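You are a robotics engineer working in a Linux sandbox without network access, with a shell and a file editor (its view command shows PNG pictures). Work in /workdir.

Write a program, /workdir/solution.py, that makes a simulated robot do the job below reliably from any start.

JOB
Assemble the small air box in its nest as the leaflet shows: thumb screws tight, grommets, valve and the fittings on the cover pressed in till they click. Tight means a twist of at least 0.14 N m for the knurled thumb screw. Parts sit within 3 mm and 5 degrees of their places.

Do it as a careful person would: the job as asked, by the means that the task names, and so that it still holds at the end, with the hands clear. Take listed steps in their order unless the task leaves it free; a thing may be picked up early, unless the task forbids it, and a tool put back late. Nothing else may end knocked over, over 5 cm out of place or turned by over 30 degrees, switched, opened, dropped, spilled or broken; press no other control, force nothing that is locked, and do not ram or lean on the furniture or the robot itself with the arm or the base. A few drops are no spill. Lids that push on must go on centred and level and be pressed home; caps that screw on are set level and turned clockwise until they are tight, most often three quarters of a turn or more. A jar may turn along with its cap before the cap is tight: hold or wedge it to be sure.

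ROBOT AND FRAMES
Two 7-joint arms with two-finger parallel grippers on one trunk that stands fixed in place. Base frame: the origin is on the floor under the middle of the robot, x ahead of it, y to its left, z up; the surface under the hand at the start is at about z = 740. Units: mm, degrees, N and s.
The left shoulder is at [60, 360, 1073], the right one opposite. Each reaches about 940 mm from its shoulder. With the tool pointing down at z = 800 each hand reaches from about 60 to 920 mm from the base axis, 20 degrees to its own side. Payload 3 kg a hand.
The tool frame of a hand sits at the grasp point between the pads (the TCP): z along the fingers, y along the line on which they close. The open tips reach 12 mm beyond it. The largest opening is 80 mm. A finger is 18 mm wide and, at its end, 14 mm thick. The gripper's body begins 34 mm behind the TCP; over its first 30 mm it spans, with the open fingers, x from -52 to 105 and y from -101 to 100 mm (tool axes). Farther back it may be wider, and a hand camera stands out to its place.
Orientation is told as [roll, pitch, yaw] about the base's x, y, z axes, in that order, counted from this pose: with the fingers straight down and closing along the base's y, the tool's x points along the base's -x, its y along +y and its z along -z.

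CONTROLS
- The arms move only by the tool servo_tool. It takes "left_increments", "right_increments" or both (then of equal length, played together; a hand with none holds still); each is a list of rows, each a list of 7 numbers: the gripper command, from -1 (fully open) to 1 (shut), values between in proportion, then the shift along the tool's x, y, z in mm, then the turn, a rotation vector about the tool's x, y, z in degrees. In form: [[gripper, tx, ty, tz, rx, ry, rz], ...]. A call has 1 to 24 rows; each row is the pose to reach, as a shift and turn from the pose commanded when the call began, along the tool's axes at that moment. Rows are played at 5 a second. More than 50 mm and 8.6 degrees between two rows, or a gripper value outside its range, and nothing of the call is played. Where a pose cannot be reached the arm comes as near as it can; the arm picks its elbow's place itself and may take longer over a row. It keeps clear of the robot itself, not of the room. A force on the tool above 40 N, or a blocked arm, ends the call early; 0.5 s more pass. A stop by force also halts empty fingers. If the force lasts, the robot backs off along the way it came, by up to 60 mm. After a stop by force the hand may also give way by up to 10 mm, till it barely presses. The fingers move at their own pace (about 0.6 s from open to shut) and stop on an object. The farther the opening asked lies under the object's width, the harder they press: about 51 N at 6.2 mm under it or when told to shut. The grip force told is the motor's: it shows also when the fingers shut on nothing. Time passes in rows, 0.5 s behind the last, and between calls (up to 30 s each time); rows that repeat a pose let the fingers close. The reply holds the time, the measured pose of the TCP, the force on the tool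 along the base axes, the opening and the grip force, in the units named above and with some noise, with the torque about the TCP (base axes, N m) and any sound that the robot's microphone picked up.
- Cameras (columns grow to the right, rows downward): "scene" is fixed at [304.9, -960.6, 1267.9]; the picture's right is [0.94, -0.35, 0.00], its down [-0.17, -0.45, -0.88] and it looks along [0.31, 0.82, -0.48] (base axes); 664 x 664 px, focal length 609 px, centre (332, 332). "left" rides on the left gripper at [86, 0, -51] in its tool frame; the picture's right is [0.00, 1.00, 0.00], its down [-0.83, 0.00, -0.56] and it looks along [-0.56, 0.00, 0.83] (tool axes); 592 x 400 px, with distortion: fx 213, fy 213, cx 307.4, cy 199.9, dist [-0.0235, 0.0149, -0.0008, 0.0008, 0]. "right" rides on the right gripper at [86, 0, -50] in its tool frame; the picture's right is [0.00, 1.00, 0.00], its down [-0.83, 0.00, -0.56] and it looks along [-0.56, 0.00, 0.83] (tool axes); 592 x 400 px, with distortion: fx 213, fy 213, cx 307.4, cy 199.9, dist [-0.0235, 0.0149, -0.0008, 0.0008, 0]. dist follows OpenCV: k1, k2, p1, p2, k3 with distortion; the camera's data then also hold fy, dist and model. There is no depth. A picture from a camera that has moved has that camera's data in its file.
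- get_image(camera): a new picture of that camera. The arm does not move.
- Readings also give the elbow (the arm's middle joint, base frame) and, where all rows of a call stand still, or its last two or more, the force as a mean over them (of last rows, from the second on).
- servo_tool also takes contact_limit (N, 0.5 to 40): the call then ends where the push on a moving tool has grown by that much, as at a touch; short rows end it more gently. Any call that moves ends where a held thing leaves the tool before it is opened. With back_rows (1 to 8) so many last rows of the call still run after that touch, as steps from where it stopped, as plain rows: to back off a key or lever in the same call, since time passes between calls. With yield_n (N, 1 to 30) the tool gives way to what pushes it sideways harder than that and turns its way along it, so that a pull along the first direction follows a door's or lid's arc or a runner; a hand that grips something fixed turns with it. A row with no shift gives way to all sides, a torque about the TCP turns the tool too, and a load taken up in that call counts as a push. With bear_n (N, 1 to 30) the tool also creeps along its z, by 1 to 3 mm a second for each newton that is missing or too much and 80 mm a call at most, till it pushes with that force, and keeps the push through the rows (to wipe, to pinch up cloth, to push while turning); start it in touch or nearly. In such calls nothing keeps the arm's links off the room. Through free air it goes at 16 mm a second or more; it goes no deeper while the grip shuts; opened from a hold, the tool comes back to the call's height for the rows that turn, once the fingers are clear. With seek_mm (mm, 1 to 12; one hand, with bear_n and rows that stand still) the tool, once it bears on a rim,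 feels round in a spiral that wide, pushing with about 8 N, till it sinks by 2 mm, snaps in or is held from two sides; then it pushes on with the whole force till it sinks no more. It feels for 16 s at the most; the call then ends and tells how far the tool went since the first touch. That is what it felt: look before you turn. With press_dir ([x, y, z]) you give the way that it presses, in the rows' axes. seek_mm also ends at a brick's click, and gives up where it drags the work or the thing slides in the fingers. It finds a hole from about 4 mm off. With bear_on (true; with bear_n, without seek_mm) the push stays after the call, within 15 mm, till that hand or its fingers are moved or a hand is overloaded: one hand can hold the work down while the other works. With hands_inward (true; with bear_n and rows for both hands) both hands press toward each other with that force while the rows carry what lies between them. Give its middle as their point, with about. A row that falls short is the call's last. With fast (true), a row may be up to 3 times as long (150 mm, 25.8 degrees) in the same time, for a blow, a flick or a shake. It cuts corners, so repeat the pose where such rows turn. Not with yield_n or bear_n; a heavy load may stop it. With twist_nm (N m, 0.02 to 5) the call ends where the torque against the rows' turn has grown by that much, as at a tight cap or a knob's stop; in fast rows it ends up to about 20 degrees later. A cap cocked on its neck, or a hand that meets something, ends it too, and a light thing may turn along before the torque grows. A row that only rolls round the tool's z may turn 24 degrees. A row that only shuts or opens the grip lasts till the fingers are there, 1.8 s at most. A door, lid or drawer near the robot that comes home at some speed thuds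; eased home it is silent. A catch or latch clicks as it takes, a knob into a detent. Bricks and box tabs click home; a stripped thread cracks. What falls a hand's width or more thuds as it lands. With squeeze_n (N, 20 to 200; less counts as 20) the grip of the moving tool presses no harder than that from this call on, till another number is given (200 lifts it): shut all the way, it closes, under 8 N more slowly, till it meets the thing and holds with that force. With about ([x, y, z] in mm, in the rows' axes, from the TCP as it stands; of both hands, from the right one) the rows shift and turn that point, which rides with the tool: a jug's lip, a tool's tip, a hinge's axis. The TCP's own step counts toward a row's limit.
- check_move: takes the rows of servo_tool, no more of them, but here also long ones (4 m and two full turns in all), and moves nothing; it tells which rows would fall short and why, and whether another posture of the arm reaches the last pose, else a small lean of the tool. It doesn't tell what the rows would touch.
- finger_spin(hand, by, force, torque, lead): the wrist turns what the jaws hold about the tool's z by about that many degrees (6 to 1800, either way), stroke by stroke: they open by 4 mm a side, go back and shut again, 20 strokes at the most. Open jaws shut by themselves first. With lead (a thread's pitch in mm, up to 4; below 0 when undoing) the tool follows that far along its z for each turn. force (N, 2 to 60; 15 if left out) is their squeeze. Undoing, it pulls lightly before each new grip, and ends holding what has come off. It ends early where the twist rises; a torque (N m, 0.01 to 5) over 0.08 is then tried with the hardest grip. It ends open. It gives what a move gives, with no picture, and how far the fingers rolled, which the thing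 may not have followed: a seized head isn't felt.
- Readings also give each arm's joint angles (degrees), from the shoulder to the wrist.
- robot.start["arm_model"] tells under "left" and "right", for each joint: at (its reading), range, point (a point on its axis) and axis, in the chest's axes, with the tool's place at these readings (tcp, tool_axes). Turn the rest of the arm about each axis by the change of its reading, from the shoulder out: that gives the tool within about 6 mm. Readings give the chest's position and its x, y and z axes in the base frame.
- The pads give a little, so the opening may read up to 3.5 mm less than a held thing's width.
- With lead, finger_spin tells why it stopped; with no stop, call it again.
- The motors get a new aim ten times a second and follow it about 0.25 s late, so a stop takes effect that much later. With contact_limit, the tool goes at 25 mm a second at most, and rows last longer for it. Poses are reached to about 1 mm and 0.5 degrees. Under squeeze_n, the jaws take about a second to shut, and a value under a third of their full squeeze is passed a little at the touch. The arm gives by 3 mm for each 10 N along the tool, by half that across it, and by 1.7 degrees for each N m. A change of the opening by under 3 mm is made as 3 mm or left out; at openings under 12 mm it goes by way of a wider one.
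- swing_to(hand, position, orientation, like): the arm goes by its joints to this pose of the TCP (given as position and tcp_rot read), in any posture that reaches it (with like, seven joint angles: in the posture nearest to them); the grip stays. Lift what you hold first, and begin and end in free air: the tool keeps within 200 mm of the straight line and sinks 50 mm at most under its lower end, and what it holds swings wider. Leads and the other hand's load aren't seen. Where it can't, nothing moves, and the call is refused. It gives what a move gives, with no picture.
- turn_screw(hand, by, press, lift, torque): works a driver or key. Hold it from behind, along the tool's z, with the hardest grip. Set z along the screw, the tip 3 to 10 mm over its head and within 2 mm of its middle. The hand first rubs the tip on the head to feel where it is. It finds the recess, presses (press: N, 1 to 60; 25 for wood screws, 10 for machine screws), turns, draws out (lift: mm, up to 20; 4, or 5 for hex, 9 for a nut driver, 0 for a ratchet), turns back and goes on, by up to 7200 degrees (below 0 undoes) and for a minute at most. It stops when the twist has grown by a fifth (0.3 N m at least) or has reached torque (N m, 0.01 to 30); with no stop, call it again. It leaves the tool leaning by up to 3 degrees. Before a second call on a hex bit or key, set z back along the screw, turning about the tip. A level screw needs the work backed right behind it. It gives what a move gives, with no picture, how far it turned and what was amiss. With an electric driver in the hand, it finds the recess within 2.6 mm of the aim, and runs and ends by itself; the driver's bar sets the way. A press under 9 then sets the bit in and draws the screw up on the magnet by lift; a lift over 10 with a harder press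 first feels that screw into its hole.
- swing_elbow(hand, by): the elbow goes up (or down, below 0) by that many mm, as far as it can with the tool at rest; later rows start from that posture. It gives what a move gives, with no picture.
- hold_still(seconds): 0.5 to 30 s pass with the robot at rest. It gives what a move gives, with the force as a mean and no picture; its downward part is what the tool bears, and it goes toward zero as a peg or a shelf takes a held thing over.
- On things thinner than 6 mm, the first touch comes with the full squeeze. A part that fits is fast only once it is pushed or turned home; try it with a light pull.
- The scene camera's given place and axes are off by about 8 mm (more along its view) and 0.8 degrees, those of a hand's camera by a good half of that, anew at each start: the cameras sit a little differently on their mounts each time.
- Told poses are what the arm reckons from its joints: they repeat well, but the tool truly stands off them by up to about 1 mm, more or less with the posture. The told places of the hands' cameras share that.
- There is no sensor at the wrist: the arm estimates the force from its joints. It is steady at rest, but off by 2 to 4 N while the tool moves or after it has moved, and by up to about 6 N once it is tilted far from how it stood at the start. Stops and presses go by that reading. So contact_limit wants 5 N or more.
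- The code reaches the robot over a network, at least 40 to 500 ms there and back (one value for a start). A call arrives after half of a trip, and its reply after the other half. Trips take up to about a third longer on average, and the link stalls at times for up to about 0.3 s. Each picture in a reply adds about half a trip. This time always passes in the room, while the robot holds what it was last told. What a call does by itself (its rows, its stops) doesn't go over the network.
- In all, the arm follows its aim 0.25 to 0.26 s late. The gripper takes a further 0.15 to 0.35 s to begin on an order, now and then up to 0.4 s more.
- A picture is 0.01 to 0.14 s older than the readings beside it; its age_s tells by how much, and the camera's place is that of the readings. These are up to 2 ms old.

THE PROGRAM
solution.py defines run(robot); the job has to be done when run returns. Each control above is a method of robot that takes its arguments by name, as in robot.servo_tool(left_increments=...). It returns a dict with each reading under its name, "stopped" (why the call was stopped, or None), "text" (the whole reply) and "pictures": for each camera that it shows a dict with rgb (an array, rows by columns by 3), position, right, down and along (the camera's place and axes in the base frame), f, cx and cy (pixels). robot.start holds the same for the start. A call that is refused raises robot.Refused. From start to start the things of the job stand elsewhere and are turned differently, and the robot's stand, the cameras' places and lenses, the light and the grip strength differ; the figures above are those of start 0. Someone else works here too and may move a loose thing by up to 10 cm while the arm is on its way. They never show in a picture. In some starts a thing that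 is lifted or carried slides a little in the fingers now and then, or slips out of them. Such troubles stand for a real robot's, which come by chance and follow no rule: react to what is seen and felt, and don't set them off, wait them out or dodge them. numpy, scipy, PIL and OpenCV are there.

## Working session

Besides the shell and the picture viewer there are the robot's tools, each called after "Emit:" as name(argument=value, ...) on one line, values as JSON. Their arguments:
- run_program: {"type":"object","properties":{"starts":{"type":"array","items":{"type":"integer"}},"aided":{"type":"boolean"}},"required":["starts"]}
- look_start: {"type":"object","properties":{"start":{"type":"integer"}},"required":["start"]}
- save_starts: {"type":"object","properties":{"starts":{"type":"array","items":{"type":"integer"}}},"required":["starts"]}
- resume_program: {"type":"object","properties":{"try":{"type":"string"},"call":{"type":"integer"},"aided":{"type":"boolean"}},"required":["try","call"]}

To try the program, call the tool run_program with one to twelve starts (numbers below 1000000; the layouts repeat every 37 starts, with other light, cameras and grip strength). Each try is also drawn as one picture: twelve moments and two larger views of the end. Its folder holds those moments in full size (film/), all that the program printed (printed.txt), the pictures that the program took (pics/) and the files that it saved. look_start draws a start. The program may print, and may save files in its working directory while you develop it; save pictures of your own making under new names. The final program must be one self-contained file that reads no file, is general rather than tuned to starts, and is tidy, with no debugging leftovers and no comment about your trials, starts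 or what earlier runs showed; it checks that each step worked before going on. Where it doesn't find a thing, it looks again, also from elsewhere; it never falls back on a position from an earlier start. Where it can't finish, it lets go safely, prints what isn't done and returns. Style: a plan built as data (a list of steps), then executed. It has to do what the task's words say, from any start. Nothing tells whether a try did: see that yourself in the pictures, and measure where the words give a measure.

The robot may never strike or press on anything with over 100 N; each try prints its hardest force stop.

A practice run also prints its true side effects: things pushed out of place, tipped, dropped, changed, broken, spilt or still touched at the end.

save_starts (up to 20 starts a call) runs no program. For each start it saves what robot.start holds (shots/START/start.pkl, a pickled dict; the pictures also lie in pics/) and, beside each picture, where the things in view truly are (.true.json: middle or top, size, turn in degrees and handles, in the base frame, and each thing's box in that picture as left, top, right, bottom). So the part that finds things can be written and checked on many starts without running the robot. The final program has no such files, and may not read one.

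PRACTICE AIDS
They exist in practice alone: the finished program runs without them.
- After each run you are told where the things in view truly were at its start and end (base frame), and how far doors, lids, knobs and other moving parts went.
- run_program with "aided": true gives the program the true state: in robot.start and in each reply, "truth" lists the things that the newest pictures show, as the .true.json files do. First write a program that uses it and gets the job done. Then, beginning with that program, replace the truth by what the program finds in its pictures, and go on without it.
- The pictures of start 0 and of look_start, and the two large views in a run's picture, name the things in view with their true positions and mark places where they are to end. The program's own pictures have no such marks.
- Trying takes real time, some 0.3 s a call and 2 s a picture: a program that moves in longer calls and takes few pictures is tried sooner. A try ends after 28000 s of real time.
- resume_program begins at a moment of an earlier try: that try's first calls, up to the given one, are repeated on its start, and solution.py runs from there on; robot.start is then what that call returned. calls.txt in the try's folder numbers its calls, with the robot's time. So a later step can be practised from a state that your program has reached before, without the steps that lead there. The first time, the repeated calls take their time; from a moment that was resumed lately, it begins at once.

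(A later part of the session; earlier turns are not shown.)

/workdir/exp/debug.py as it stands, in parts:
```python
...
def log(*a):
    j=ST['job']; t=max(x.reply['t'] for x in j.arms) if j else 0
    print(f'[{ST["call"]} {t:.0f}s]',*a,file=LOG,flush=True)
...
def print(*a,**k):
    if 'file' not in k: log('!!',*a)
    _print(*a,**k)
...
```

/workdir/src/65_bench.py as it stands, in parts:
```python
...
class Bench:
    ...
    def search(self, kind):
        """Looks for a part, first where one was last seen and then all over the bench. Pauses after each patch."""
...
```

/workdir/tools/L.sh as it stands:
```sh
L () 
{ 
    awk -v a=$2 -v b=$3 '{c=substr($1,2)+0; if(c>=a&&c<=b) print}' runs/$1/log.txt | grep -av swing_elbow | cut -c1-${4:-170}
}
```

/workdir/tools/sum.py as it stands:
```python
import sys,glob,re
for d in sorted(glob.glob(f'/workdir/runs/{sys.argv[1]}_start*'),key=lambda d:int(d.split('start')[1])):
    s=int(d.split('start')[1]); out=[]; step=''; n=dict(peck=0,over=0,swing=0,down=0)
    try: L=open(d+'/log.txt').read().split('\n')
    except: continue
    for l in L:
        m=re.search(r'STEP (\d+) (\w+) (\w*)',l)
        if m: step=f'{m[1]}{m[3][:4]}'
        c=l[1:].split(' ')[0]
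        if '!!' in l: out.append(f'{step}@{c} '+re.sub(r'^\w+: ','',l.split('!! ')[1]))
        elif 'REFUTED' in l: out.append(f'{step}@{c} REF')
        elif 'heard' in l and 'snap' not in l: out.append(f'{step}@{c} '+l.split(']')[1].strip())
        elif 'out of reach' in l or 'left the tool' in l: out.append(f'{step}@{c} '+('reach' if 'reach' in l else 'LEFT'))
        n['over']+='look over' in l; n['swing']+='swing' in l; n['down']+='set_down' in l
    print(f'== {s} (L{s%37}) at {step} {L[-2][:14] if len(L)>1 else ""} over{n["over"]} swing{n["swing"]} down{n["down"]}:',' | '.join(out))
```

View /workdir/runs/052_start148/film.png

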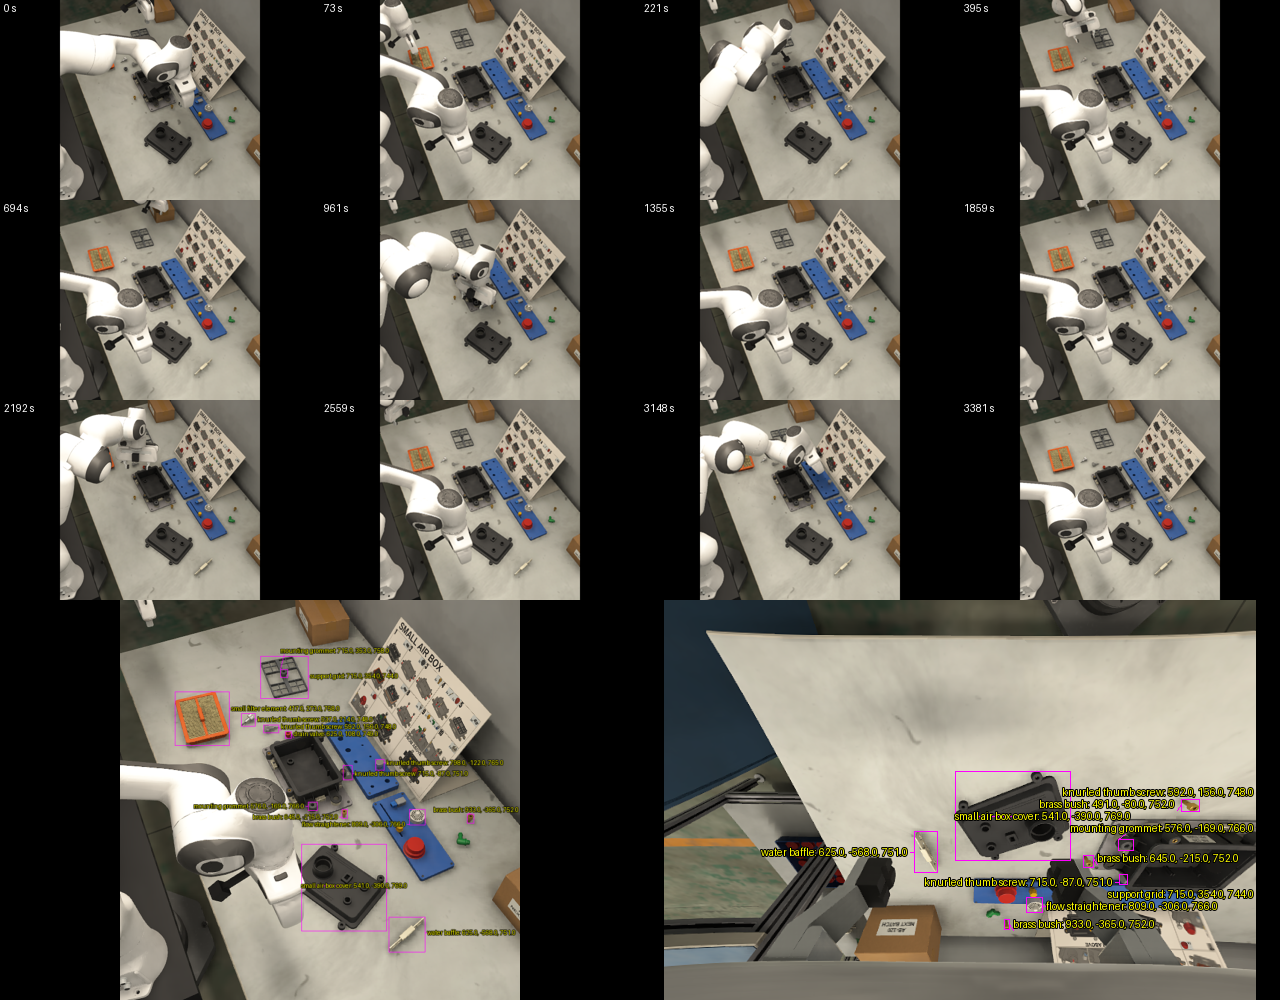

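```bash
cd /workdir
sed -n '1,16p;90,235p' runs/052_start148/log.txt | grep -av "swing\|posture\|sighted\|look over\|stock(8 views): |" | cut -c1-200 | head -90
```

```text
[0 0s] STEP 0 survey  try 1 cpu 1
[103 128s]   stock(44 views): cover[ 538.7 -383.5  768.8] t0 s0.64 grid[ 554.6 -389.2  744.5] t0 s0.52 filter[416.8 271.2 758. ] t0 s0.67 cap[ 753.6 -385.1  765.4] t0 s0.71 valve[625.  108.4 749. ] t0
[103 128s] leaflet [(array([ -0.2, 237.5,  -0. ]), np.float64(0.73))] mounts (array([ 0.6,  0.7, -3.1]), array([-0.3,  0.5, -0.1]), array([-0.3, -0.4, -0.1])) (array([ 0.3,  2.3, -8.7]), array([-0.1, 
[246 375s] STEP 5 fit_part grommet try 1 cpu 44
[274 416s]   measured valve[624.9 108.2 749. ] t0 s0.49 local [-158.    14.8    9. ] moved 0.1 0 (was s0.58)
[274 416s]   measured screw[536.2 214.9 747.9] t75 s0.42 local [-264.5  -74.     7.9] moved 0.7 1 (was s0.52)
[274 416s]   stock(8 views): screw[592.3 156.4 747.9] t75 s0.46 | missing ['grommet']
[291 442s]   measured valve[625.2 108.1 749. ] t0 s0.44 local [-157.9   15.     9. ] moved 0.2 0 (was s0.58)
[291 442s]   measured screw[536.4 214.5 747.9] t75 s0.52 local [-264.2  -73.9    7.9] moved 0.4 0 (was s0.52)
[291 442s]   measured sensor[745.9 296.7 752.2] t49 s0.31 local [-346.6  135.5   12.2] moved 11.8 66 (was s0.32)
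[291 442s]   measured screw[592.1 156.1 747.9] t75 s0.41 local [-205.8  -18.1    7.9] moved 0.4 2 (was s0.46)
[291 442s]   stock(8 views): sensor[676.5 294.4 753.9] t141 s0.32 | missing ['grommet']
[308 472s]   measured filter[416.9 273.3 758.1] t0 s0.66 local [-322.8 -193.5   18.1] moved 1.7 0 (was s0.67)
[308 472s]   measured screw[536.4 214.9 747.9] t75 s0.48 local [-264.5  -73.9    7.9] moved 0.7 0 (was s0.52)
[332 508s]   measured screw[714.9 -86.5 750.7] t90 s0.49 local [ 36.6 104.9  10.7] moved 0.3 0 (was s0.44)
[332 508s]   stock(8 views): grommet[691.  -93.4 756.2] t132 s0.39 | missing []
[342 528s]   measured grommet[ 693.  -100.7  764.3] t110 s0.22 local [50.8 83.1 24.3] moved 11.1 24 (was s0.39)
[342 528s]   REFUTED grommet[691.  -93.4 756.2] t132 s0.39
[360 550s]   measured bush[491.4 -79.5 752.5] t0 s0.75 local [  30.  -118.5   12.5] moved 0.1 0 (was s0.67)
[398 608s]   stock(8 views): grommet[729.5 327.4 751.5] t17 s0.34 | missing []
[408 624s]   measured grommet[737.1 321.2 753.9] t27 s0.19 local [-371.1  126.7   13.9] moved 10.1 44 (was s0.34)
[408 624s]   REFUTED grommet[729.5 327.4 751.5] t17 s0.34
[446 679s]   measured screw[ 798.2 -121.8  764.9] t0 s0.63 local [ 71.9 188.4  24.9] moved 0.3 0 (was s0.60)
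[487 747s]   measured cover[ 538.8 -383.4  769.1] t0 s0.68 local [333.7 -70.7  29.1] moved 0.4 0 (was s0.64)
[487 747s]   measured grid[ 555.2 -389.   745.1] t1 s0.46 local [339.3 -54.3   5.1] moved 0.9 1 (was s0.52)
[487 747s]   measured cap[ 753.7 -384.8  765.4] t0 s0.75 local [334.9 144.2  25.4] moved 0.3 0 (was s0.71)
[487 747s]   measured bung[ 748.5 -320.2  762.8] t0 s0.70 local [270.2 138.8  22.8] moved 0.5 0 (was s0.65)
[487 747s]   measured bush[ 645.  -215.1  752.5] t0 s0.73 local [165.3  35.2  12.5] moved 0.2 0 (was s0.67)
[487 747s]   stock(8 views): grommet[ 523.4 -335.2  791.9] t14 s0.38 | missing []
[493 763s]   measured grommet[ 524.1 -336.   795.6] t134 s0.33 local [286.4 -85.5  55.6] moved 3.8 125 (was s0.38)
[502 780s]   measured grommet[ 524.3 -333.7  790.2] t0 s0.28 local [284.1 -85.3  50.2] moved 2.4 14 (was s0.38)
[502 780s]   REFUTED grommet[ 523.4 -335.2  791.9] t14 s0.38
[518 799s]   measured cover[ 538.8 -383.3  769.2] t0 s0.66 local [333.7 -70.8  29.2] moved 0.2 0 (was s0.64)
[518 799s]   measured grid[ 554.7 -389.2  743.7] t0 s0.57 local [339.5 -54.8   3.7] moved 0.8 0 (was s0.52)
[534 820s]   measured cap[ 753.7 -384.6  765.4] t0 s0.68 local [334.7 144.2  25.4] moved 0.5 0 (was s0.71)
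[534 820s]   measured bung[ 748.1 -320.2  762.8] t0 s0.63 local [270.3 138.5  22.8] moved 0.3 0 (was s0.65)
[534 820s]   measured bush[ 932.7 -365.2  752.5] t0 s0.69 local [315.  323.2  12.5] moved 0.2 0 (was s0.70)
[534 820s]   measured elbow[ 884.5 -407.6  749.2] t109 s0.45 local [357.5 275.    9.2] moved 1.7 12 (was s0.42)
[534 820s]   measured straightener[ 808.6 -305.8  765.3] t0 s0.61 local [255.8 199.   25.3] moved 0.2 0 (was s0.64)
[557 854s]   measured baffle[ 625. -568.  751.] t0 s0.63 local [518.3  15.7  11. ] moved 0.3 0 (was s0.58)
[616 937s]   measured cover[ 539.  -383.4  769.2] t0 s0.72 local [333.7 -70.6  29.2] moved 0.3 0 (was s0.64)
[616 937s]   measured grid[ 555.1 -388.7  744.6] t0 s0.49 local [339.  -54.5   4.6] moved 0.9 0 (was s0.52)
[616 937s]   measured bush[ 644.8 -215.   752.5] t0 s0.72 local [165.2  35.   12.5] moved 0.1 0 (was s0.67)
[632 958s]   measured cover[ 538.8 -383.2  769.3] t0 s0.67 local [333.6 -70.8  29.3] moved 0.2 0 (was s0.64)
[632 958s]   measured grid[ 554.9 -389.   743.2] t1 s0.55 local [339.3 -54.7   3.2] moved 1.0 1 (was s0.52)
[649 982s]   measured cover[ 538.9 -383.3  769.4] t0 s0.69 local [333.7 -70.7  29.4] moved 0.1 0 (was s0.64)
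[649 982s]   measured grid[ 555.  -388.8  744.7] t0 s0.53 local [339.1 -54.5   4.7] moved 1.0 0 (was s0.52)
[649 982s]   measured cap[ 753.5 -384.7  765.4] t0 s0.73 local [334.8 144.   25.4] moved 0.4 0 (was s0.71)
[649 982s]   measured bung[ 748.1 -320.2  762.8] t0 s0.63 local [270.3 138.5  22.8] moved 0.3 0 (was s0.65)
[649 982s]   measured bush[ 644.8 -215.   752.5] t0 s0.75 local [165.2  35.   12.5] moved 0.1 0 (was s0.67)
[649 982s]   stock(8 views): grommet[ 523.5 -335.5  792.9] t18 s0.32 | missing []
[655 996s]   measured grommet[ 527.4 -339.3  795.7] t67 s0.27 local [289.6 -82.2  55.7] moved 6.2 55 (was s0.32)
[663 1008s]   measured grommet[ 527.1 -339.1  795.8] t67 s0.31 local [289.4 -82.5  55.8] moved 5.9 56 (was s0.32)
[663 1008s]   way R w22/36 u54r27y64-d15y75 t0H (4.8/4.8)
[665 1014s] !! fit part (grommet): the grommet is not where it was
```

```bash
cd /workdir; grep -an "STEP\|!!\|heard\|truth\|inspected" runs/052_start149/log.txt | cut -d: -f2- | grep -av "heard snap" | awk '/truth/{k=$0; sub(/^\[[^]]*\]/,"",k); sub(/truth *[a-z]* /,"",k); if(k==p) next; p=k} {print}' | cut -c1-200 | tail -62
```

```text
[538 798s]       truth  bu z771y166 z771y18 z771y-171 gr 766 766 766 sc  co  ho 
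[539 799s] STEP 18 press valve try 1 cpu 49
[551 820s]       truth  bu z771y166 z771y17 z771y-171 gr 766 766 766 sc  co  ho 
[552 821s] STEP 19 inspect bush try 1 cpu 49
[557 827s]   inspected bush[526.1  67.4 771. ] t0 s0.68 [-117.8  -33.9   18.5]
[558 828s] STEP 20 inspect bush try 1 cpu 49
[564 840s]   inspected bush[ 525.8 -168.5  770.2] t0 s0.75 [118.1 -34.   17.7]
[565 841s] STEP 21 inspect bush try 1 cpu 50
[572 849s]   inspected bush[ 594.3 -169.1  770.5] t0 s0.68 [118.6  34.5  18. ]
[573 850s] STEP 22 fit_part grid try 1 cpu 50
[608 908s]       truth insert bu z771y166 z771y17 z771y-171 gr 766 766 766 sc 673,-72,765t6 co  ho 
[618 922s]       truth  bu z771y166 z771y17 z771y-171 gr 766 766 766 sc 673,-72,765t6 co  ho 
[619 924s] STEP 23 fit_part filter try 1 cpu 52
[653 978s]       truth insert bu z771y166 z771y17 z771y-171 gr 766 766 766 sc 673,-72,765t6 co  ho 
[662 991s]       truth  bu z771y166 z771y17 z771y-171 gr 766 766 766 sc 673,-72,765t6 co  ho 
[663 992s] STEP 24 fit_part cover try 1 cpu 54
[695 1046s]      heard pop
[697 1049s]       truth insert bu z771y-31 z766y72 z771y-152 gr 766 766 sc 673,-72,765t6 co 560,-51,832 ho 
[706 1059s]       truth  bu z771y-31 z766y72 z771y-152 gr 766 766 sc 673,-72,765t6 co 560,-51,832 ho 
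[706 1059s] STEP 2 press grommet try 1 cpu 56
[707 1059s] STEP 4 press grommet try 1 cpu 56
[708 1059s] STEP 6 press grommet try 1 cpu 56
[709 1059s] STEP 8 press bush try 1 cpu 56
[715 1073s]       truth  bu z771y-31 z766y71 z771y-152 gr 766 766 sc 673,-72,765t6 co 560,-51,832 ho 560,-50
[715 1073s] STEP 10 press bush try 1 cpu 56
[733 1106s] !! press (bush): the bush does not sit as deep as it should
[735 1108s]       truth  bu z771y-31 z766y71 z771y-152 gr 766 766 sc 673,-72,765t6 co 560,-51,832 ho 
[735 1108s] STEP 4 press grommet try 1 cpu 57
[750 1136s] !! press (grommet): the grommet does not sit as deep as it should
[752 1138s]       truth  bu z771y-31 z766y71 z771y-152 gr 766 766 sc  co 560,-51,832 ho 560,-50
[752 1138s] STEP 3 fit_part grommet try 1 cpu 58
[829 1260s]       truth insert bu z771y-31 z766y71 z771y-152 gr 767 766 766 sc 673,-72,765t6 co 560,-51,832 ho 560,-50
[830 1260s]       truth  bu z771y-31 z766y71 z771y-152 gr 767 766 766 sc 673,-72,765t6 co 560,-51,832 ho 560,-50
[830 1260s] STEP 4 press grommet try 2 cpu 75
[837 1274s]       truth  bu z771y-36 z766y24 z771y-167 gr 766 766 766 sc 673,-72,765t6 co 561,-49,832 ho 560,-50
[837 1274s] STEP 9 fit_part bush try 1 cpu 75
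[844 1282s] !! fit part (bush): there was no way to grip the bush
[846 1288s]       truth  bu z771y-36 z766y24 z771y-167 gr 766 766 766 sc 673,-72,765t6 co 561,-49,832 ho 
[846 1288s] STEP 9 fit_part bush try 2 cpu 80
[852 1294s] !! fit part (bush): there was no way to grip the bush
[854 1301s]       truth  bu z771y-36 z766y24 z771y-167 gr 766 766 766 sc  co 561,-49,832 ho 560,-50
[854 1301s] STEP 9 fit_part bush try 3 cpu 86
[860 1307s] !! fit part (bush): there was no way to grip the bush
[959 1446s]       truth  bu z771y-36 gr 766 sc 673,-72,765t6 co 561,-49,832 ho 560,-50
[959 1446s] STEP 9 fit_part bush try 4 cpu 105
[965 1466s] !! fit part (bush): there was no way to grip the bush
[967 1473s]       truth  bu z771y-36 z766y24 z771y-167 gr 766 766 766 sc 673,-72,765t6 co 561,-49,832 ho 560,-50
[967 1473s] STEP 9 fit_part bush try 5 cpu 112
[973 1479s] !! fit part (bush): there was no way to grip the bush
[975 1486s] STEP 9 fit_part bush try 6 cpu 118
[981 1492s] !! fit part (bush): there was no way to grip the bush
[1077 1630s]       truth  bu z771y-36 gr 766 sc 673,-72,765t6 co 561,-49,832 ho 560,-50
[1077 1630s] STEP 9 fit_part bush try 7 cpu 133
[1083 1644s] !! fit part (bush): there was no way to grip the bush
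[1085 1651s]       truth  bu z771y-36 z766y24 z771y-167 gr 766 766 766 sc 673,-72,765t6 co 561,-49,832 ho 560,-50
[1085 1651s] STEP 9 fit_part bush try 8 cpu 140
[1092 1659s] !! fit part (bush): there was no way to grip the bush
[1094 1666s] STEP 9 fit_part bush try 9 cpu 146
[1100 1672s] !! fit part (bush): there was no way to grip the bush
[1102 1679s] STEP 9 fit_part bush try 10 cpu 152
[1108 1684s] !! fit part (bush): there was no way to grip the bush
[1111 1696s] !! FAILED at 9 t=1696 cpu=158 mem=331
```

```bash
cd /workdir; . tools/L.sh; L 052_start149 684 706 200; echo; L 052_start149 706 845 160 | grep -av "truth\|sighted\|look over" | head -70; grep -a "^69[0-9]\|^68[89]" runs/052_start149/calls.txt | cut -c1-260
```

```text
[685 1033s]     grip True w45.8/44.0 gf44.4
[687 1034s]     load [ 0.6  0.2 -0.2] [ 0.2 -0.1 -0.1] s0.60 w45.8 gf44.3
[687 1034s]   insert
[690 1040s]     load [-0.5 -0.  -0.4] [-0.  -0.2  0.1] s0.57 w45.8 gf44.6
[691 1042s]     feel -0.2 z862.5 xy[ 0.6 -0.2] 
[694 1046s]     feel 1.8 z856.0 xy[-0.1 -0.3] 
[695 1046s]      heard pop
[696 1049s]   released at [ 0.6  0.1 63.9] tilt 0.3
[697 1049s]       truth insert bu z771y-31 z766y72 z771y-152 gr 766 766 sc 673,-72,765t6 co 560,-51,832 ho 
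[705 1059s]     sighted housing [ 0.7 -0.1  0.1] -0.0 s0.56 n3
[705 1059s]   seat cover [ 0.4 -0.8  0.4] tilt 0.1 yaw 0.33
[706 1059s]       truth  bu z771y-31 z766y72 z771y-152 gr 766 766 sc 673,-72,765t6 co 560,-51,832 ho 
[706 1059s] STEP 2 press grommet try 1 cpu 56
[706 1059s]   stance left False

[706 1059s] STEP 2 press grommet try 1 cpu 56
[706 1059s]   stance left False
[707 1059s] STEP 4 press grommet try 1 cpu 56
[707 1059s]   stance left False
[708 1059s] STEP 6 press grommet try 1 cpu 56
[708 1059s]   stance left False
[709 1059s] STEP 8 press bush try 1 cpu 56
[709 1059s]   stance left d0y-90
[712 1070s]     feel 3.8 z795.3 xy[ 0.4 -0. ] touch
[713 1072s]     bear(30, 8) d[ 0.3 -0.2 -0.2] z795.1 F[-10.    6.4  30.6]
[715 1073s] STEP 10 press bush try 1 cpu 56
[715 1073s]   stance right d0y105
[719 1085s]     feel 0.9 z792.4 xy[0.8 0.6] 
[733 1106s]   measured bush[ 532.6 -166.7  770.2] t134 s0.00 local [116.3 -27.2  30.2] moved 7.0 134 (was s0.45)
[733 1106s]   REFUTED bush[ 525.8 -168.4  771. ] t0 s0.45
[733 1106s] !! press (bush): the bush does not sit as deep as it should
[735 1108s] STEP 4 press grommet try 1 cpu 57
[735 1108s]   stance right d12y90
[738 1117s]     feel 0.8 z785.4 xy[-0.1  0.2] 
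[750 1136s]   measured grommet[ 521.9 -165.   758.6] t43 s0.22 local [114.6 -37.9  18.6] moved 9.0 43 (was s0.56)
[750 1136s]   REFUTED grommet[ 525.8 -168.4  766. ] t0 s0.56
[750 1136s] !! press (grommet): the grommet does not sit as deep as it should
[752 1138s] STEP 3 fit_part grommet try 1 cpu 58
[768 1158s]   stock(8 views): grommet[ 607.6 -259.9  750.7] t90 s0.58 bush[ 559.1 -147.9  766. ] t80 s0.58 | missing ['screw']
[774 1174s]   measured grommet[ 607.9 -259.5  749.7] t88 s0.57 local [209.   48.1   9.7] moved 1.1 3 (was s0.58)
[774 1174s]   way R w22/36 d2y29-d0y-30 t90 (0.2/0.2) > R w22/36 d30y150-u60y-105 t0H (0.5/1.6)
[782 1192s]     feel 0.3 z755.6 xy[0.1 0.5] 
[784 1194s]     grip True w15.4/21.6 gf6.6
[786 1196s]     load [-0.3 -1.4 -0.8] [ 0.  13.1 -0.4] s0.56 w15.4 gf6.2
[786 1196s]   set_down
[789 1205s]     feel 1.1 z755.4 xy[-0.3 -0.3] touch
[791 1207s]   released at [-153.8 -247.8   11.5] tilt 98.1
[800 1220s]   measured grommet[321.1 100.  750.8] t90 s0.50 local [-150.2 -238.9   10.8] moved 1.6 8 (was s0.56)
[800 1220s]   way R w22/36 d30y149-u60y-105 t0H (0.5/1.6)
[806 1231s]     feel 0.1 z757.9 xy[ 0.4 -0.5] 
[808 1233s]     grip True w15.7/21.6 gf5.6
[810 1235s]     load [ 0.1 -1.1  0.6] [-0.5  0.3 -0. ] s0.64 w15.7 gf5.1
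[810 1235s]   insert
[814 1245s]     load [-6.   0.4  3.7] [ 0.  -0.5  0.4] s0.60 w18.5 gf16.7
[818 1248s]     load [0.2 0.2 0.1] [-0.  -0.2  0.1] s0.68 w19.6 gf26.5
[822 1254s]     feel -0.7 z794.8 xy[-0.4 -0.4] 
[826 1258s]     feel 0.1 z786.3 xy[ 0.  -0.2] 
[828 1260s]   released at [118.7 -32.9  18.4] tilt 0.1
[830 1260s] STEP 4 press grommet try 2 cpu 75
[830 1260s]   stance right d12y90
[834 1272s]     feel 5.6 z790.2 xy[ 0.7 -0.3] touch
[835 1272s]      heard snap
[835 1272s]      stopped: stopped in row 7 (right hand): the force on the tool passed its limit at 40 N (the readings are from after the stop); the commanded po
[835 1273s]     bear(30, 8) d[-0.1  0.8 -1. ] z789.2 F[0.  1.2 1.1]
[837 1274s] STEP 9 fit_part bush try 1 cpu 75
[844 1282s]   measured bush[ 559.4 -149.1  766.7] t80 s0.56 local [98.7 -0.4 26.7] moved 1.5 3 (was s0.58)
[844 1282s]   way None
[844 1282s] !! fit part (bush): there was no way to grip the bush
688 1036.1 s servo_tool
689 1039.9 s servo_tool
690 1040.0 s get_image
691 1042.2 s servo_tool
692 1043.2 s servo_tool
693 1044.2 s servo_tool
694 1046.4 s servo_tool
695 1048.1 s servo_tool
696 1049.3 s servo_tool
697 1049.3 s get_image
698 1050.5 s servo_tool
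699 1052.1 s servo_tool
```

```bash
cd /workdir; cat > tools/jolt.py <<'EOF'
import sys,glob,re
for d in sorted(glob.glob(f'/workdir/runs/{sys.argv[1]}_start*')):
    prev=None; step=''; out=[]; n=0
    for l in open(d+'/log.txt',errors='ignore'):
        m=re.search(r'STEP (\d+) (\w+) (\w*)',l)
        if m: step=f'{m[1]}{m[2][:3]}_{m[3][:4]}'
        if 'heard' in l and 'pop' in l: out.append(f'POP@{l[1:].split()[0]}')
        m=re.search(r'truth (\w*) bu (.*) gr',l)
        if m:
            b=[(int(z),int(y)) for z,y in re.findall(r'z(\d+)y(-?\d+)',m[2]) if int(z)>768]
            if prev and b:
                dy=[min(abs((y-py+180)%360-180) for _,py in prev) for z,y in b]
                dy=sorted(dy)[:len(prev)]
                if max(dy)>3 and 'bush' not in step: out.append(f"{step}/{m[1]}@{l[1:].split()[0]}:{max(dy)}"+('!' if any(z>772 for z,y in b) else ''))
            if len(b)==3 or prev is None or 'bush' in step: prev=b or prev
    print(d[-3:],' '.join(out))
EOF
python3 tools/jolt.py 052; python3 tools/sum.py 052 | cut -c1-900 | grep -v "^== 14[89]"
```

```text
148 
149 POP@695 24fit_cove/insert@697:48 24fit_cove/@706:48 2pre_grom/@707:48 4pre_grom/@708:48 6pre_grom/@709:48 4pre_grom/@837:15
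150 
151 
152 
153 
154 13fit_baff/insert@553:49 13fit_baff/@562:7 6pre_grom/@608:50
155 26fit_scre/insert@2653:5 26fit_scre/@2654:5 27sta_scre/grip@2666:18
156 17fit_valv/insert@624:11
157 POP@1069 26fit_scre/insert@1071:31 26fit_scre/@1072:31 2pre_grom/@1073:31 4pre_grom/@1074:31 6pre_grom/@1075:31 5fit_grom/@1217:76 5fit_grom/@1327:76 5fit_grom/@1350:76 5fit_grom/insert@1462:76 5fit_grom/@1463:76 6pre_grom/@1469:76 41fit_bung/insert@2039:32 41fit_bung/@2040:32 42pre_bung/@2047:32
== 150 (L2) at 13baff [1974 3286s] ! over46 swing274 down1: 3grom@158 fit part (grommet): the grommet is not where it was | 3grom@168 REF | 13baff@484 REF | 13baff@484 fit part (baffle): the baffle is not where it was set down | 13baff@537 REF | 13baff@595 REF | 13baff@897 fit part (baffle): the baffle is not where it was | 13baff@918 REF | 13baff@976 REF | 13baff@1061 REF | 13baff@1112 REF | 13baff@1154 REF | 13baff@1359 REF | 13baff@1435 fit part (baffle): the baffle is not where it was | 13baff@1565 fit part (baffle): the baffle is not in the hand | 13baff@1632 fit part (baffle): the jaws did not close on the baffle as planned | 13baff@1641 REF | 13baff@1678 REF | 13baff@1705 REF | 13baff@1744 fit part (baffle): the jaws did not close on the baffle as planned | 13baff@1869 fit part (baffle): the jaws did not close on the baffle as planned | 13baff@1897 fit part (baffle): the jaws did 
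== 151 (L3) at 54 [1466 3216s] ! over1 swing117 down3: 3grom@178 LEFT | 5grom@224 LEFT | 11bush@412 LEFT | 29scre@801 LEFT | 30scre@833 LEFT | 35scre@1022 LEFT | 37scre@1080 LEFT | 39scre@1137 LEFT | 39scre@1147 LEFT | 40scre@1177 LEFT | 41bung@1206 LEFT | 54@1466 DONE t=3216 cpu=97 mem=334
== 152 (L4) at 5grom [1040 1790s] ! over34 swing151 down1: 3grom@157 LEFT | 5grom@215 LEFT | 5grom@218 fit part (grommet): the grommet is not in the hand | 5grom@260 LEFT | 5grom@261 heard thud, thud, thud, thud | 5grom@275 REF | 5grom@275 fit part (grommet): the grommet is not where it was set down | 5grom@319 REF | 5grom@571 REF | 5grom@620 REF | 5grom@649 REF | 5grom@689 REF | 5grom@730 REF | 5grom@813 REF | 5grom@882 REF | 5grom@1036 fit part (grommet): no grommet is to be seen | 5grom@1040 FAILED at 5 t=1790 cpu=152 mem=330
== 153 (L5) at 13baff [1462 2186s] ! over26 swing181 down6: 13baff@441 fit part (baffle): there is no place for the baffle | 13baff@460 REF | 13baff@526 fit part (baffle): the jaws did not close on the baffle as planned | 13baff@545 REF | 13baff@586 REF | 13baff@623 REF | 13baff@684 REF | 13baff@794 REF | 13baff@1053 fit part (baffle): there was no way to grip the baffle | 13baff@1168 fit part (baffle): there was no way to grip the baffle | 13baff@1187 fit part (baffle): there was no way to grip the baffle | 13baff@1205 fit part (baffle): there was no way to grip the baffle | 13baff@1314 fit part (baffle): there was no way to grip the baffle | 13baff@1324 REF | 13baff@1361 fit part (baffle): there was no way to grip the baffle | 13baff@1381 REF | 13baff@1428 fit part (baffle): the jaws did not close on the baffle as planned | 13baff@1458 fit part (baffle): the jaws did not close on the b
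== 154 (L6) at 54 [1728 3081s] ! over4 swing147 down5: 1grom@119 LEFT | 1grom@121 fit part (grommet): the grommet is not in the hand | 3grom@200 fit part (grommet): the grommet is not where it was | 3grom@210 REF | 5grom@330 LEFT | 16bush@592 REF | 16bush@592 inspect (bush): the bush has left its place | 27scre@969 LEFT | 29scre@1006 LEFT | 32scre@1090 LEFT | 33scre@1139 LEFT | 35scre@1211 LEFT | 36scre@1248 LEFT | 37scre@1269 LEFT | 38scre@1299 LEFT | 38scre@1309 LEFT | 39scre@1330 LEFT | 40scre@1362 LEFT | 43elbo@1495 LEFT | 45sens@1578 LEFT | 54@1728 DONE t=3081 cpu=121 mem=336
== 155 (L7) at 32scre [2846 4537s] ! over55 swing358 down8: 3grom@159 LEFT | 3grom@162 fit part (grommet): the grommet is not in the hand | 13baff@572 REF | 13baff@748 REF | 13baff@845 REF | 13baff@878 REF | 13baff@1061 REF | 13baff@1123 LEFT | 13baff@1123 fit part (baffle): the left arm stopped: stopped in row 4 (left hand): the held thing left the tool; the commanded pose is now the measured one | 13baff@1178 fit part (baffle): the jaws did not close on the baffle as planned | 13baff@1210 fit part (baffle): the jaws did not close on the baffle as planned | 13baff@1310 REF | 13baff@1367 REF | 13baff@1427 REF | 13baff@1506 fit part (baffle): the jaws did not close on the baffle as planned | 13baff@1524 REF | 13baff@1612 REF | 13baff@1692 fit part (baffle): there was no way to grip the baffle | 13baff@1711 REF | 13baff@1793 REF | 13baff@1885 fit part (baffle): the jaws did not close on th
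== 156 (L8) at 43elbo [2122 3921s] ! over37 swing246 down6: 3grom@152 REF | 9bush@333 LEFT | 23filt@717 LEFT | 23filt@717 fit part (filter): the left arm stopped: stopped in row 3 (left hand): the held thing left the tool; the commanded pose is now the measured one | 27scre@882 LEFT | 37scre@1119 LEFT | 37scre@1129 LEFT | 38scre@1157 LEFT | 43elbo@1370 LEFT | 43elbo@1370 fit part (elbow): the right arm stopped: stopped in row 6 (right hand): the held thing left the tool; the commanded pose is now the measured one | 43elbo@1414 LEFT | 43elbo@1422 heard thud | 43elbo@1422 LEFT | 43elbo@1422 fit part (elbow): the right arm stopped: stopped in row 4 (right hand): the held thing left the tool; the commanded pose is now the measured one | 43elbo@2117 fit part (elbow): no elbow is to be seen | 43elbo@2122 FAILED at 43 t=3794 cpu=138 mem=336
== 157 (L9) at 54 [2372 4057s] ! over8 swing197 down10: 1grom@242 fit part (grommet): the grommet does not go in | 5grom@363 REF | 26scre@1069 heard pop | 12bush@1102 REF | 12bush@1102 press (bush): the bush does not sit as deep as it should | 6grom@1118 REF | 6grom@1118 press (grommet): the grommet does not sit as deep as it should | 5grom@1162 fit part (grommet): the grommet is not where it was | 5grom@1195 LEFT | 5grom@1195 fit part (grommet): the right arm stopped: stopped in row 3 (right hand): the held thing left the tool; the commanded pose is now the measured one | 5grom@1227 fit part (grommet): the grommet is not where it was | 5grom@1348 fit part (grommet): the jaws did not close on the grommet as planned | 5grom@1402 LEFT | 5grom@1442 LEFT | 33scre@1731 LEFT | 36scre@1852 LEFT | 39scre@1935 LEFT | 39scre@1945 LEFT | 40scre@1966 LEFT | 40scre@1976 LEFT | 43elbo@2103 LEFT | 49ca
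```

```bash
cd /workdir; . tools/L.sh; F="grep -av truth\|swing\|posture"; echo 152; L 052_start152 205 276 190 | $F; echo 150; L 052_start150 445 486 190 | $F; echo 153; L 052_start153 415 462 190 | $F
```

```text
152
[205 337s]   measured grommet[567.  429.1 749. ] t180 s0.61 local [-379.     7.4    9. ] moved 0.3 0 (was s0.64)
[205 337s]   way L w13/27 d30y-75-u44y180 t90 (1.9/4.4) > R w22/36 d30y180-u60y-105 t0H (0.5/1.6)
[214 360s]     feel -0.0 z764.2 xy[0.2 0.3] 
[215 360s]      stopped: stopped in row 1 (left hand): the held thing left the tool; the commanded pose is now the measured one
[216 363s]     grip True w8.6/13.0 gf10.1
[218 364s] !! fit part (grommet): the grommet is not in the hand
[221 369s]   look over [416. 716. 279. 579.]
[238 394s]   measured grid[680.8 481.6 744.2] t0 s0.52 local [-431.5  121.2    4.2] moved 0.6 0 (was s0.52)
[238 394s]   measured filter[475.7 320.2 758.4] t0 s0.67 local [-270.1  -83.9   18.4] moved 0.2 0 (was s0.69)
[238 394s]   measured valve[642.6 420.8 747.8] t90 s0.54 local [-370.7   83.     7.8] moved 0.4 3 (was s0.52)
[238 394s]   stock(8 views): grommet[567.1 429.4 749. ] t180 s0.67 | missing []
[239 394s] STEP 5 fit_part grommet try 2 cpu 33
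[247 409s]   measured grommet[567.1 429.4 749. ] t180 s0.60 local [-379.4    7.5    9. ] moved 0.1 0 (was s0.67)
[247 409s]   way L w13/27 d30y180-u44y180 t90 (1.9/4.4) > R w22/36 d30y180-u60y-105 t0H (0.5/1.6)
[254 430s]     feel -0.1 z764.1 xy[ 0.4 -0. ] 
[256 432s]     grip True w10.5/13.0 gf5.2
[258 434s]     load [ 2.1  0.  -0.6] [ 0.2 13.5 -0.2] s0.41 w10.5 gf6.0
[258 434s]   set_down
[260 436s]      stopped: stopped in row 16 (left hand): the held thing left the tool; the commanded pose is now the measured one
[261 440s]      heard thud, thud, thud, thud
[262 445s]     feel 1.3 z755.3 xy[ 0.6 -0.2] 
[264 448s]   released at [ 150.2 -248.4   10.1] tilt 89.9
[275 476s]   measured grommet[321.1 -99.2 751.2] t81 s0.00 local [ 149.3 -238.4   11.2] moved 1.7 9 (was s0.41)
[275 476s]   REFUTED grommet[ 320.2 -100.1  750.1] t90 s0.41
[275 476s] !! fit part (grommet): the grommet is not where it was set down
150
[445 724s]     bear(30, 8) d[ 1.   0.5 -0.1] z795.2 F[-10.4  -7.5  30.9]
[448 727s] STEP 13 fit_part baffle try 1 cpu 36
[456 742s]   measured baffle[ 904.  -225.7  751. ] t0 s0.51 local [276.4 343.7  11. ] moved 0.4 0 (was s0.60)
[456 742s]   way R* w13/31 u46r8y-154-u46r8y-87 t0 (3.9/4.7)
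[466 769s]     feel 0.4 z767.0 xy[0.5 0. ] 
[469 774s]     grip True w11.3/13.3 gf23.1
[471 775s]     load [0. 0. 0.] [0. 0. 0.] NOFIT w11.3 gf23.2
[471 775s]   set_down
[475 788s]     feel 1.2 z766.6 xy[-0.3  0.3] 
[477 790s]   released at [ -50.6 -240.2   -0.8] tilt 0.0
[484 803s]   measured baffle[329.2 101.6 751. ] t0 s0.21 local [ -51.5 -230.8   11. ] moved 9.5 0 (was s0.51)
[484 803s]   REFUTED baffle[319.8 100.7 750.2] t0 s0.51
[484 803s] !! fit part (baffle): the baffle is not where it was set down
[486 805s] STEP 13 fit_part baffle try 2 cpu 41
[486 805s]   look over [260. 470. -49. 251.]
153
[416 609s]     feel 4.1 z795.6 xy[ 0.1 -0.3] touch
[417 611s]     bear(30, 8) d[ 0.1 -0.1 -0.2] z795.4 F[-10.8  -4.7  29.6]
[420 613s] STEP 13 fit_part baffle try 1 cpu 42
[429 626s]   measured baffle[ 925.3 -330.   751. ] t0 s0.53 local [330.9 314.8  11. ] moved 0.4 0 (was s0.54)
[429 626s]   way R* w76/80 u32y-163-u32y18 t0 (4.0/6.3)
[437 640s]     feel 0.1 z761.0 xy[0.4 0.4] 
[439 645s]     grip False w7.8/75.5 gf34.3
[441 646s]     load [0. 0. 0.] [0. 0. 0.] NOFIT w7.8 gf34.5
[441 646s]   set_down
[441 646s] !! fit part (baffle): there is no place for the baffle
[443 648s]     load [0. 0. 0.] [0. 0. 0.] NOFIT w7.8 gf34.2
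[443 648s]   set_down
[445 650s]     load [0. 0. 0.] [0. 0. 0.] NOFIT w7.8 gf33.8
[445 650s]   set_down
[447 652s]     load [0. 0. 0.] [0. 0. 0.] NOFIT w7.8 gf34.4
[447 652s]   set_down
[449 663s]     feel 23.0 z763.0 xy[0.9 0. ] touch
[451 665s]   released at [330.4 315.4   0.3] tilt 0.2
[453 666s] STEP 13 fit_part baffle try 2 cpu 49
[460 676s]   measured baffle[ 945.2 -313.7  747.7] t8 s0.08 local [314.6 334.8   7.7] moved 25.2 8 (was s0.53)
[460 676s]   REFUTED baffle[ 925.9 -329.6  751.3] t0 s0.53
[460 676s]   look over [ 776. 1040. -480. -180.]
```

```bash
cd /workdir; . tools/L.sh; F="grep -av truth\|swing\|posture"; echo 155; L 052_start155 530 575 170 | $F; echo 156; L 052_start156 1340 1450 170 | $F; echo 154; L 052_start154 535 556 170 | $F; echo 157;  L 052_start157 1050 1072 170 | $F
```

```text
155
[532 860s]     feel 11.0 z803.4 xy[0.  0.6] touch
[535 864s]     feel 10.9 z803.3 xy[-0.1 -0.1] touch
[540 870s]     feel 0.5 z792.9 xy[-0.1 -0.1] 
[542 872s]   released at [117.6  33.7  24.7] tilt 0.3
[545 874s] STEP 12 press bush try 1 cpu 84
[545 874s]   stance right d0y105
[548 880s]     feel 4.0 z795.5 xy[-0.3 -0.1] touch
[549 882s]     bear(30, 8) d[ 0.4  0.1 -0.2] z795.3 F[-10.6  -5.   29.3]
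[552 884s] STEP 13 fit_part baffle try 1 cpu 85
[560 903s]   measured baffle[ 673.6 -508.2  751. ] t0 s0.40 local [458.1 113.6  11. ] moved 0.5 0 (was s0.44)
[572 921s]   measured baffle[ 673.7 -508.4  751. ] t0 s0.37 local [458.3 113.6  11. ] moved 0.4 0 (was s0.44)
[572 921s]   REFUTED baffle[ 674.  -508.3  751. ] t0 s0.44
[572 921s]   look over [ 524.  824. -658. -358.]
156
[1344 2683s]     feel 2.4 z761.4 xy[ 0.4 -0.5] touch
[1346 2685s]   released at [  -6.7 -240.     9.7] tilt 89.9
[1355 2703s]   measured elbow[319.   88.1 747.4] t92 s0.57 local [  11.8 -240.6    7.4] moved 2.8 3 (was s0.57)
[1355 2703s]   way R w34/48 u9r7y119-u8y-90 t90 (0.5/0.6) > L w34/48 d30y-90-u60y0 t0H (0.5/3.0)
[1362 2723s]     feel 0.2 z758.9 xy[-0.4  0.7] 
[1365 2727s]     grip True w33.2/33.7 gf38.8
[1367 2728s]     load [0.4 0.2 0.3] [-0.7 -1.3  0.2] s0.55 w33.2 gf39.0
[1367 2728s]   set_down
[1370 2732s]      stopped: stopped in row 6 (right hand): the held thing left the tool; the commanded pose is now the measured one
[1370 2733s] !! fit part (elbow): the right arm stopped: stopped in row 6 (right hand): the held thing left the tool; the commanded pose is now the measured one
[1373 2736s]   look over [ 260.  519. -120.  180.]
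[1393 2766s]   stock(8 views): elbow[447.9 101.7 752.2] t110 s0.38 | missing []
[1394 2766s] STEP 43 fit_part elbow try 2 cpu 99
[1403 2785s]   measured elbow[447.8 104.2 748.1] t90 s0.51 local [  -4.3 -111.8    8.1] moved 4.7 21 (was s0.38)
[1403 2785s]   way R w30/44 d21y9-d30y-180 t90 (1.4/1.7) > R w34/48 u52y90-d37y0 t0H (1.7/2.7)
[1412 2809s]     feel 0.3 z757.6 xy[-0.1 -0.1] 
[1414 2810s]      stopped: stopped in row 1 (right hand): the held thing left the tool; the commanded pose is now the measured one
[1415 2813s]     grip True w30.4/30.5 gf39.8
[1417 2815s]     load [ 0.2 -1.   0.3] [-1.4 -0.7  1.1] s0.54 w30.4 gf39.9
[1417 2815s]   set_down
[1422 2825s]      heard thud
[1422 2825s]      stopped: stopped in row 4 (right hand): the held thing left the tool; the commanded pose is now the measured one
[1422 2826s] !! fit part (elbow): the right arm stopped: stopped in row 4 (right hand): the held thing left the tool; the commanded pose is now the measured one
[1425 2829s]   look over [ 260.  470. -240.   60.]
[1446 2874s]   stock(8 views): | missing ['elbow']
[1447 2874s] STEP 43 fit_part elbow try 3 cpu 105
[1447 2874s]   look over [ 260.  470. -240.   60.]
154
[535 799s]     feel -0.5 z764.4 xy[ 0.8 -0. ] 
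[537 801s]     grip True w11.3/11.5 gf30.7
[539 803s]     load [-0.1 -0.1 -0.3] [-0.1  1.   0.1] s0.49 w11.3 gf29.8
[539 803s]   insert
[542 809s]     load [ 0.4 -0.  -0.5] [ 0.  -0.5 -0. ] s0.63 w11.3 gf30.6
[542 809s]     sighted housing [-0.   0.   0.6] 0.2 s0.50 n1
[546 814s]     feel 0.4 z800.9 xy[ 0.2 -0.4] 
[550 820s]     feel 2.1 z776.8 xy[-0.   0.6] 
[552 822s]   released at [-18.7  -0.   13.2] tilt 0.3
157
[1054 1549s]     feel 0.2 z787.0 xy[0.2 0.2] 
[1057 1552s]     grip True w20.7/21.3 gf34.8
[1059 1554s]     load [-0.4  0.2  0.2] [-0.5 -0.8  0. ] s0.49 w20.7 gf34.7
[1059 1554s]   insert
[1062 1558s]     load [-0.4 -0.2 -0. ] [0.4 0.6 0.1] s0.60 w20.7 gf34.7
[1062 1558s]     sighted cover [ 0.4 -0.1  0.5] -0.0 s0.53 n1
[1066 1563s]     feel 0.3 z860.5 xy[0.  0.1] 
[1067 1565s]     feel 0.2 z850.8 xy[ 0.1 -0.3] 
[1068 1565s]     load [-0.1 -0.1  0.1] [-0.1 -0.7  0. ] s0.53 w20.7 gf34.5
[1069 1565s]      heard pop
[1070 1567s]   released at [70.3 77.7 67.1] tilt 0.6
[1072 1567s] STEP 2 press grommet try 1 cpu 79
[1072 1567s]   stance left False
```

```bash
cd /workdir; ls -t exp | head -8; cat exp/head.py | head -40
```

```text
debug.py
e50.py
head.py
pop.py
survey.py
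e2.py
x.py
e1.py

import pickle,sys
np.set_printoptions(precision=1,suppress=True,linewidth=200)
def begin(robot,run):
    import glob
    d=pickle.load(open(sorted(glob.glob(f'/workdir/runs/{run}/state*.pkl'))[0],'rb')); robot.start={**d['start'],**robot.start}
    arms=[Arm(robot,s,set()) for s in ('left','right')]
    for a,m in zip(arms,d['mounts']): a.rig.mount,a.rig.offset=m
    return arms
OUT=open('out.txt','w')
def out(*a): print(*a,file=OUT,flush=True)
def show(arm,tag):
    r=arm.reply; s=arm.side; out(tag,'t%.1f'%r['t'],r[s+'_position'],'F',r[s+'_force'],'w',r[s+'_gripper_width'],r[s+'_finger_force'],r.get('heard') or '',(r.get('stopped') or '')[:60])
def truth(robot,names=('grommet','housing','cover','filter','bush','sleeve'),cam='scene'):
    p=robot.get_image(camera=cam); t=p.get('truth') or []; t=t['things'] if isinstance(t,dict) else t
    out('   ',p.get('heard') or '',*[f"{x['name'].split()[-1][:4]}{[round(v) for v in x['centre']]}t{x.get('tilt')}".replace(' ','') for x in t if any(n in x['name'] for n in names)])
    return t
def seis(robot,tag='',cam='scene',names=('grommet','housing','cover','bush','screw')):
    p=robot.get_image(camera=cam); t=p.get('truth') or []; t=t['things'] if isinstance(t,dict) else t
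    h=[w for w in ('pop','snap','thud','click') if w in str(p.get('heard'))+p.get('text','')[:0]]
    out('   ',tag,*h,*[f"{x['name'].split()[-1][:2]}{x['centre'][0]:.0f},{x['centre'][1]:.0f},{x['centre'][2]:.0f}t{x.get('tilt')}y{x['yaw']:.0f}" for x in t if any(n in x['name'] for n in names) and ('screw' not in x['name'] or x['centre'][2]>790)])
    return p
def things(p,name): 
    t=p['truth']; t=t['things'] if isinstance(t,dict) else t
    return [x for x in t if name in x['name']]
class Seis:
    def __init__(s,robot): s.r=robot; s.b=None; s()
    def __call__(s):
        p=s.r.get_image(camera='scene'); b=[(np.array(x['centre']),x['yaw']) for x in things(p,'bush')]; old,s.b=s.b,b; s.p=p
        d=[] if old is None else [abs((y-min(old,key=lambda o:np.linalg.norm(o[0]-c))[1]+180)%360-180) if abs(c[2]-771)<2 else -1 for c,y in b]
        f=lambda n:' '.join(f"{x['centre'][0]:.0f},{x['centre'][1]:.0f},{x['centre'][2]:.0f}t{x.get('tilt')}" for x in things(p,n) if x['centre'][2]>770)
        return f"[{' '.join('%.0f'%v for v in d)}] sc {f('screw')} co {f('cover')} ho {f('housing')}"
def where(S,*names): return ' '.join(n[:2]+' '+' '.join("%.0f,%.0f,%.0ft%s"%(*x['centre'],x.get('tilt')) for x in things(S.p,n)) for n in names)
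def go(A,T,**k): return A.play(between(A.pose,T,12)+[T],**k)
```

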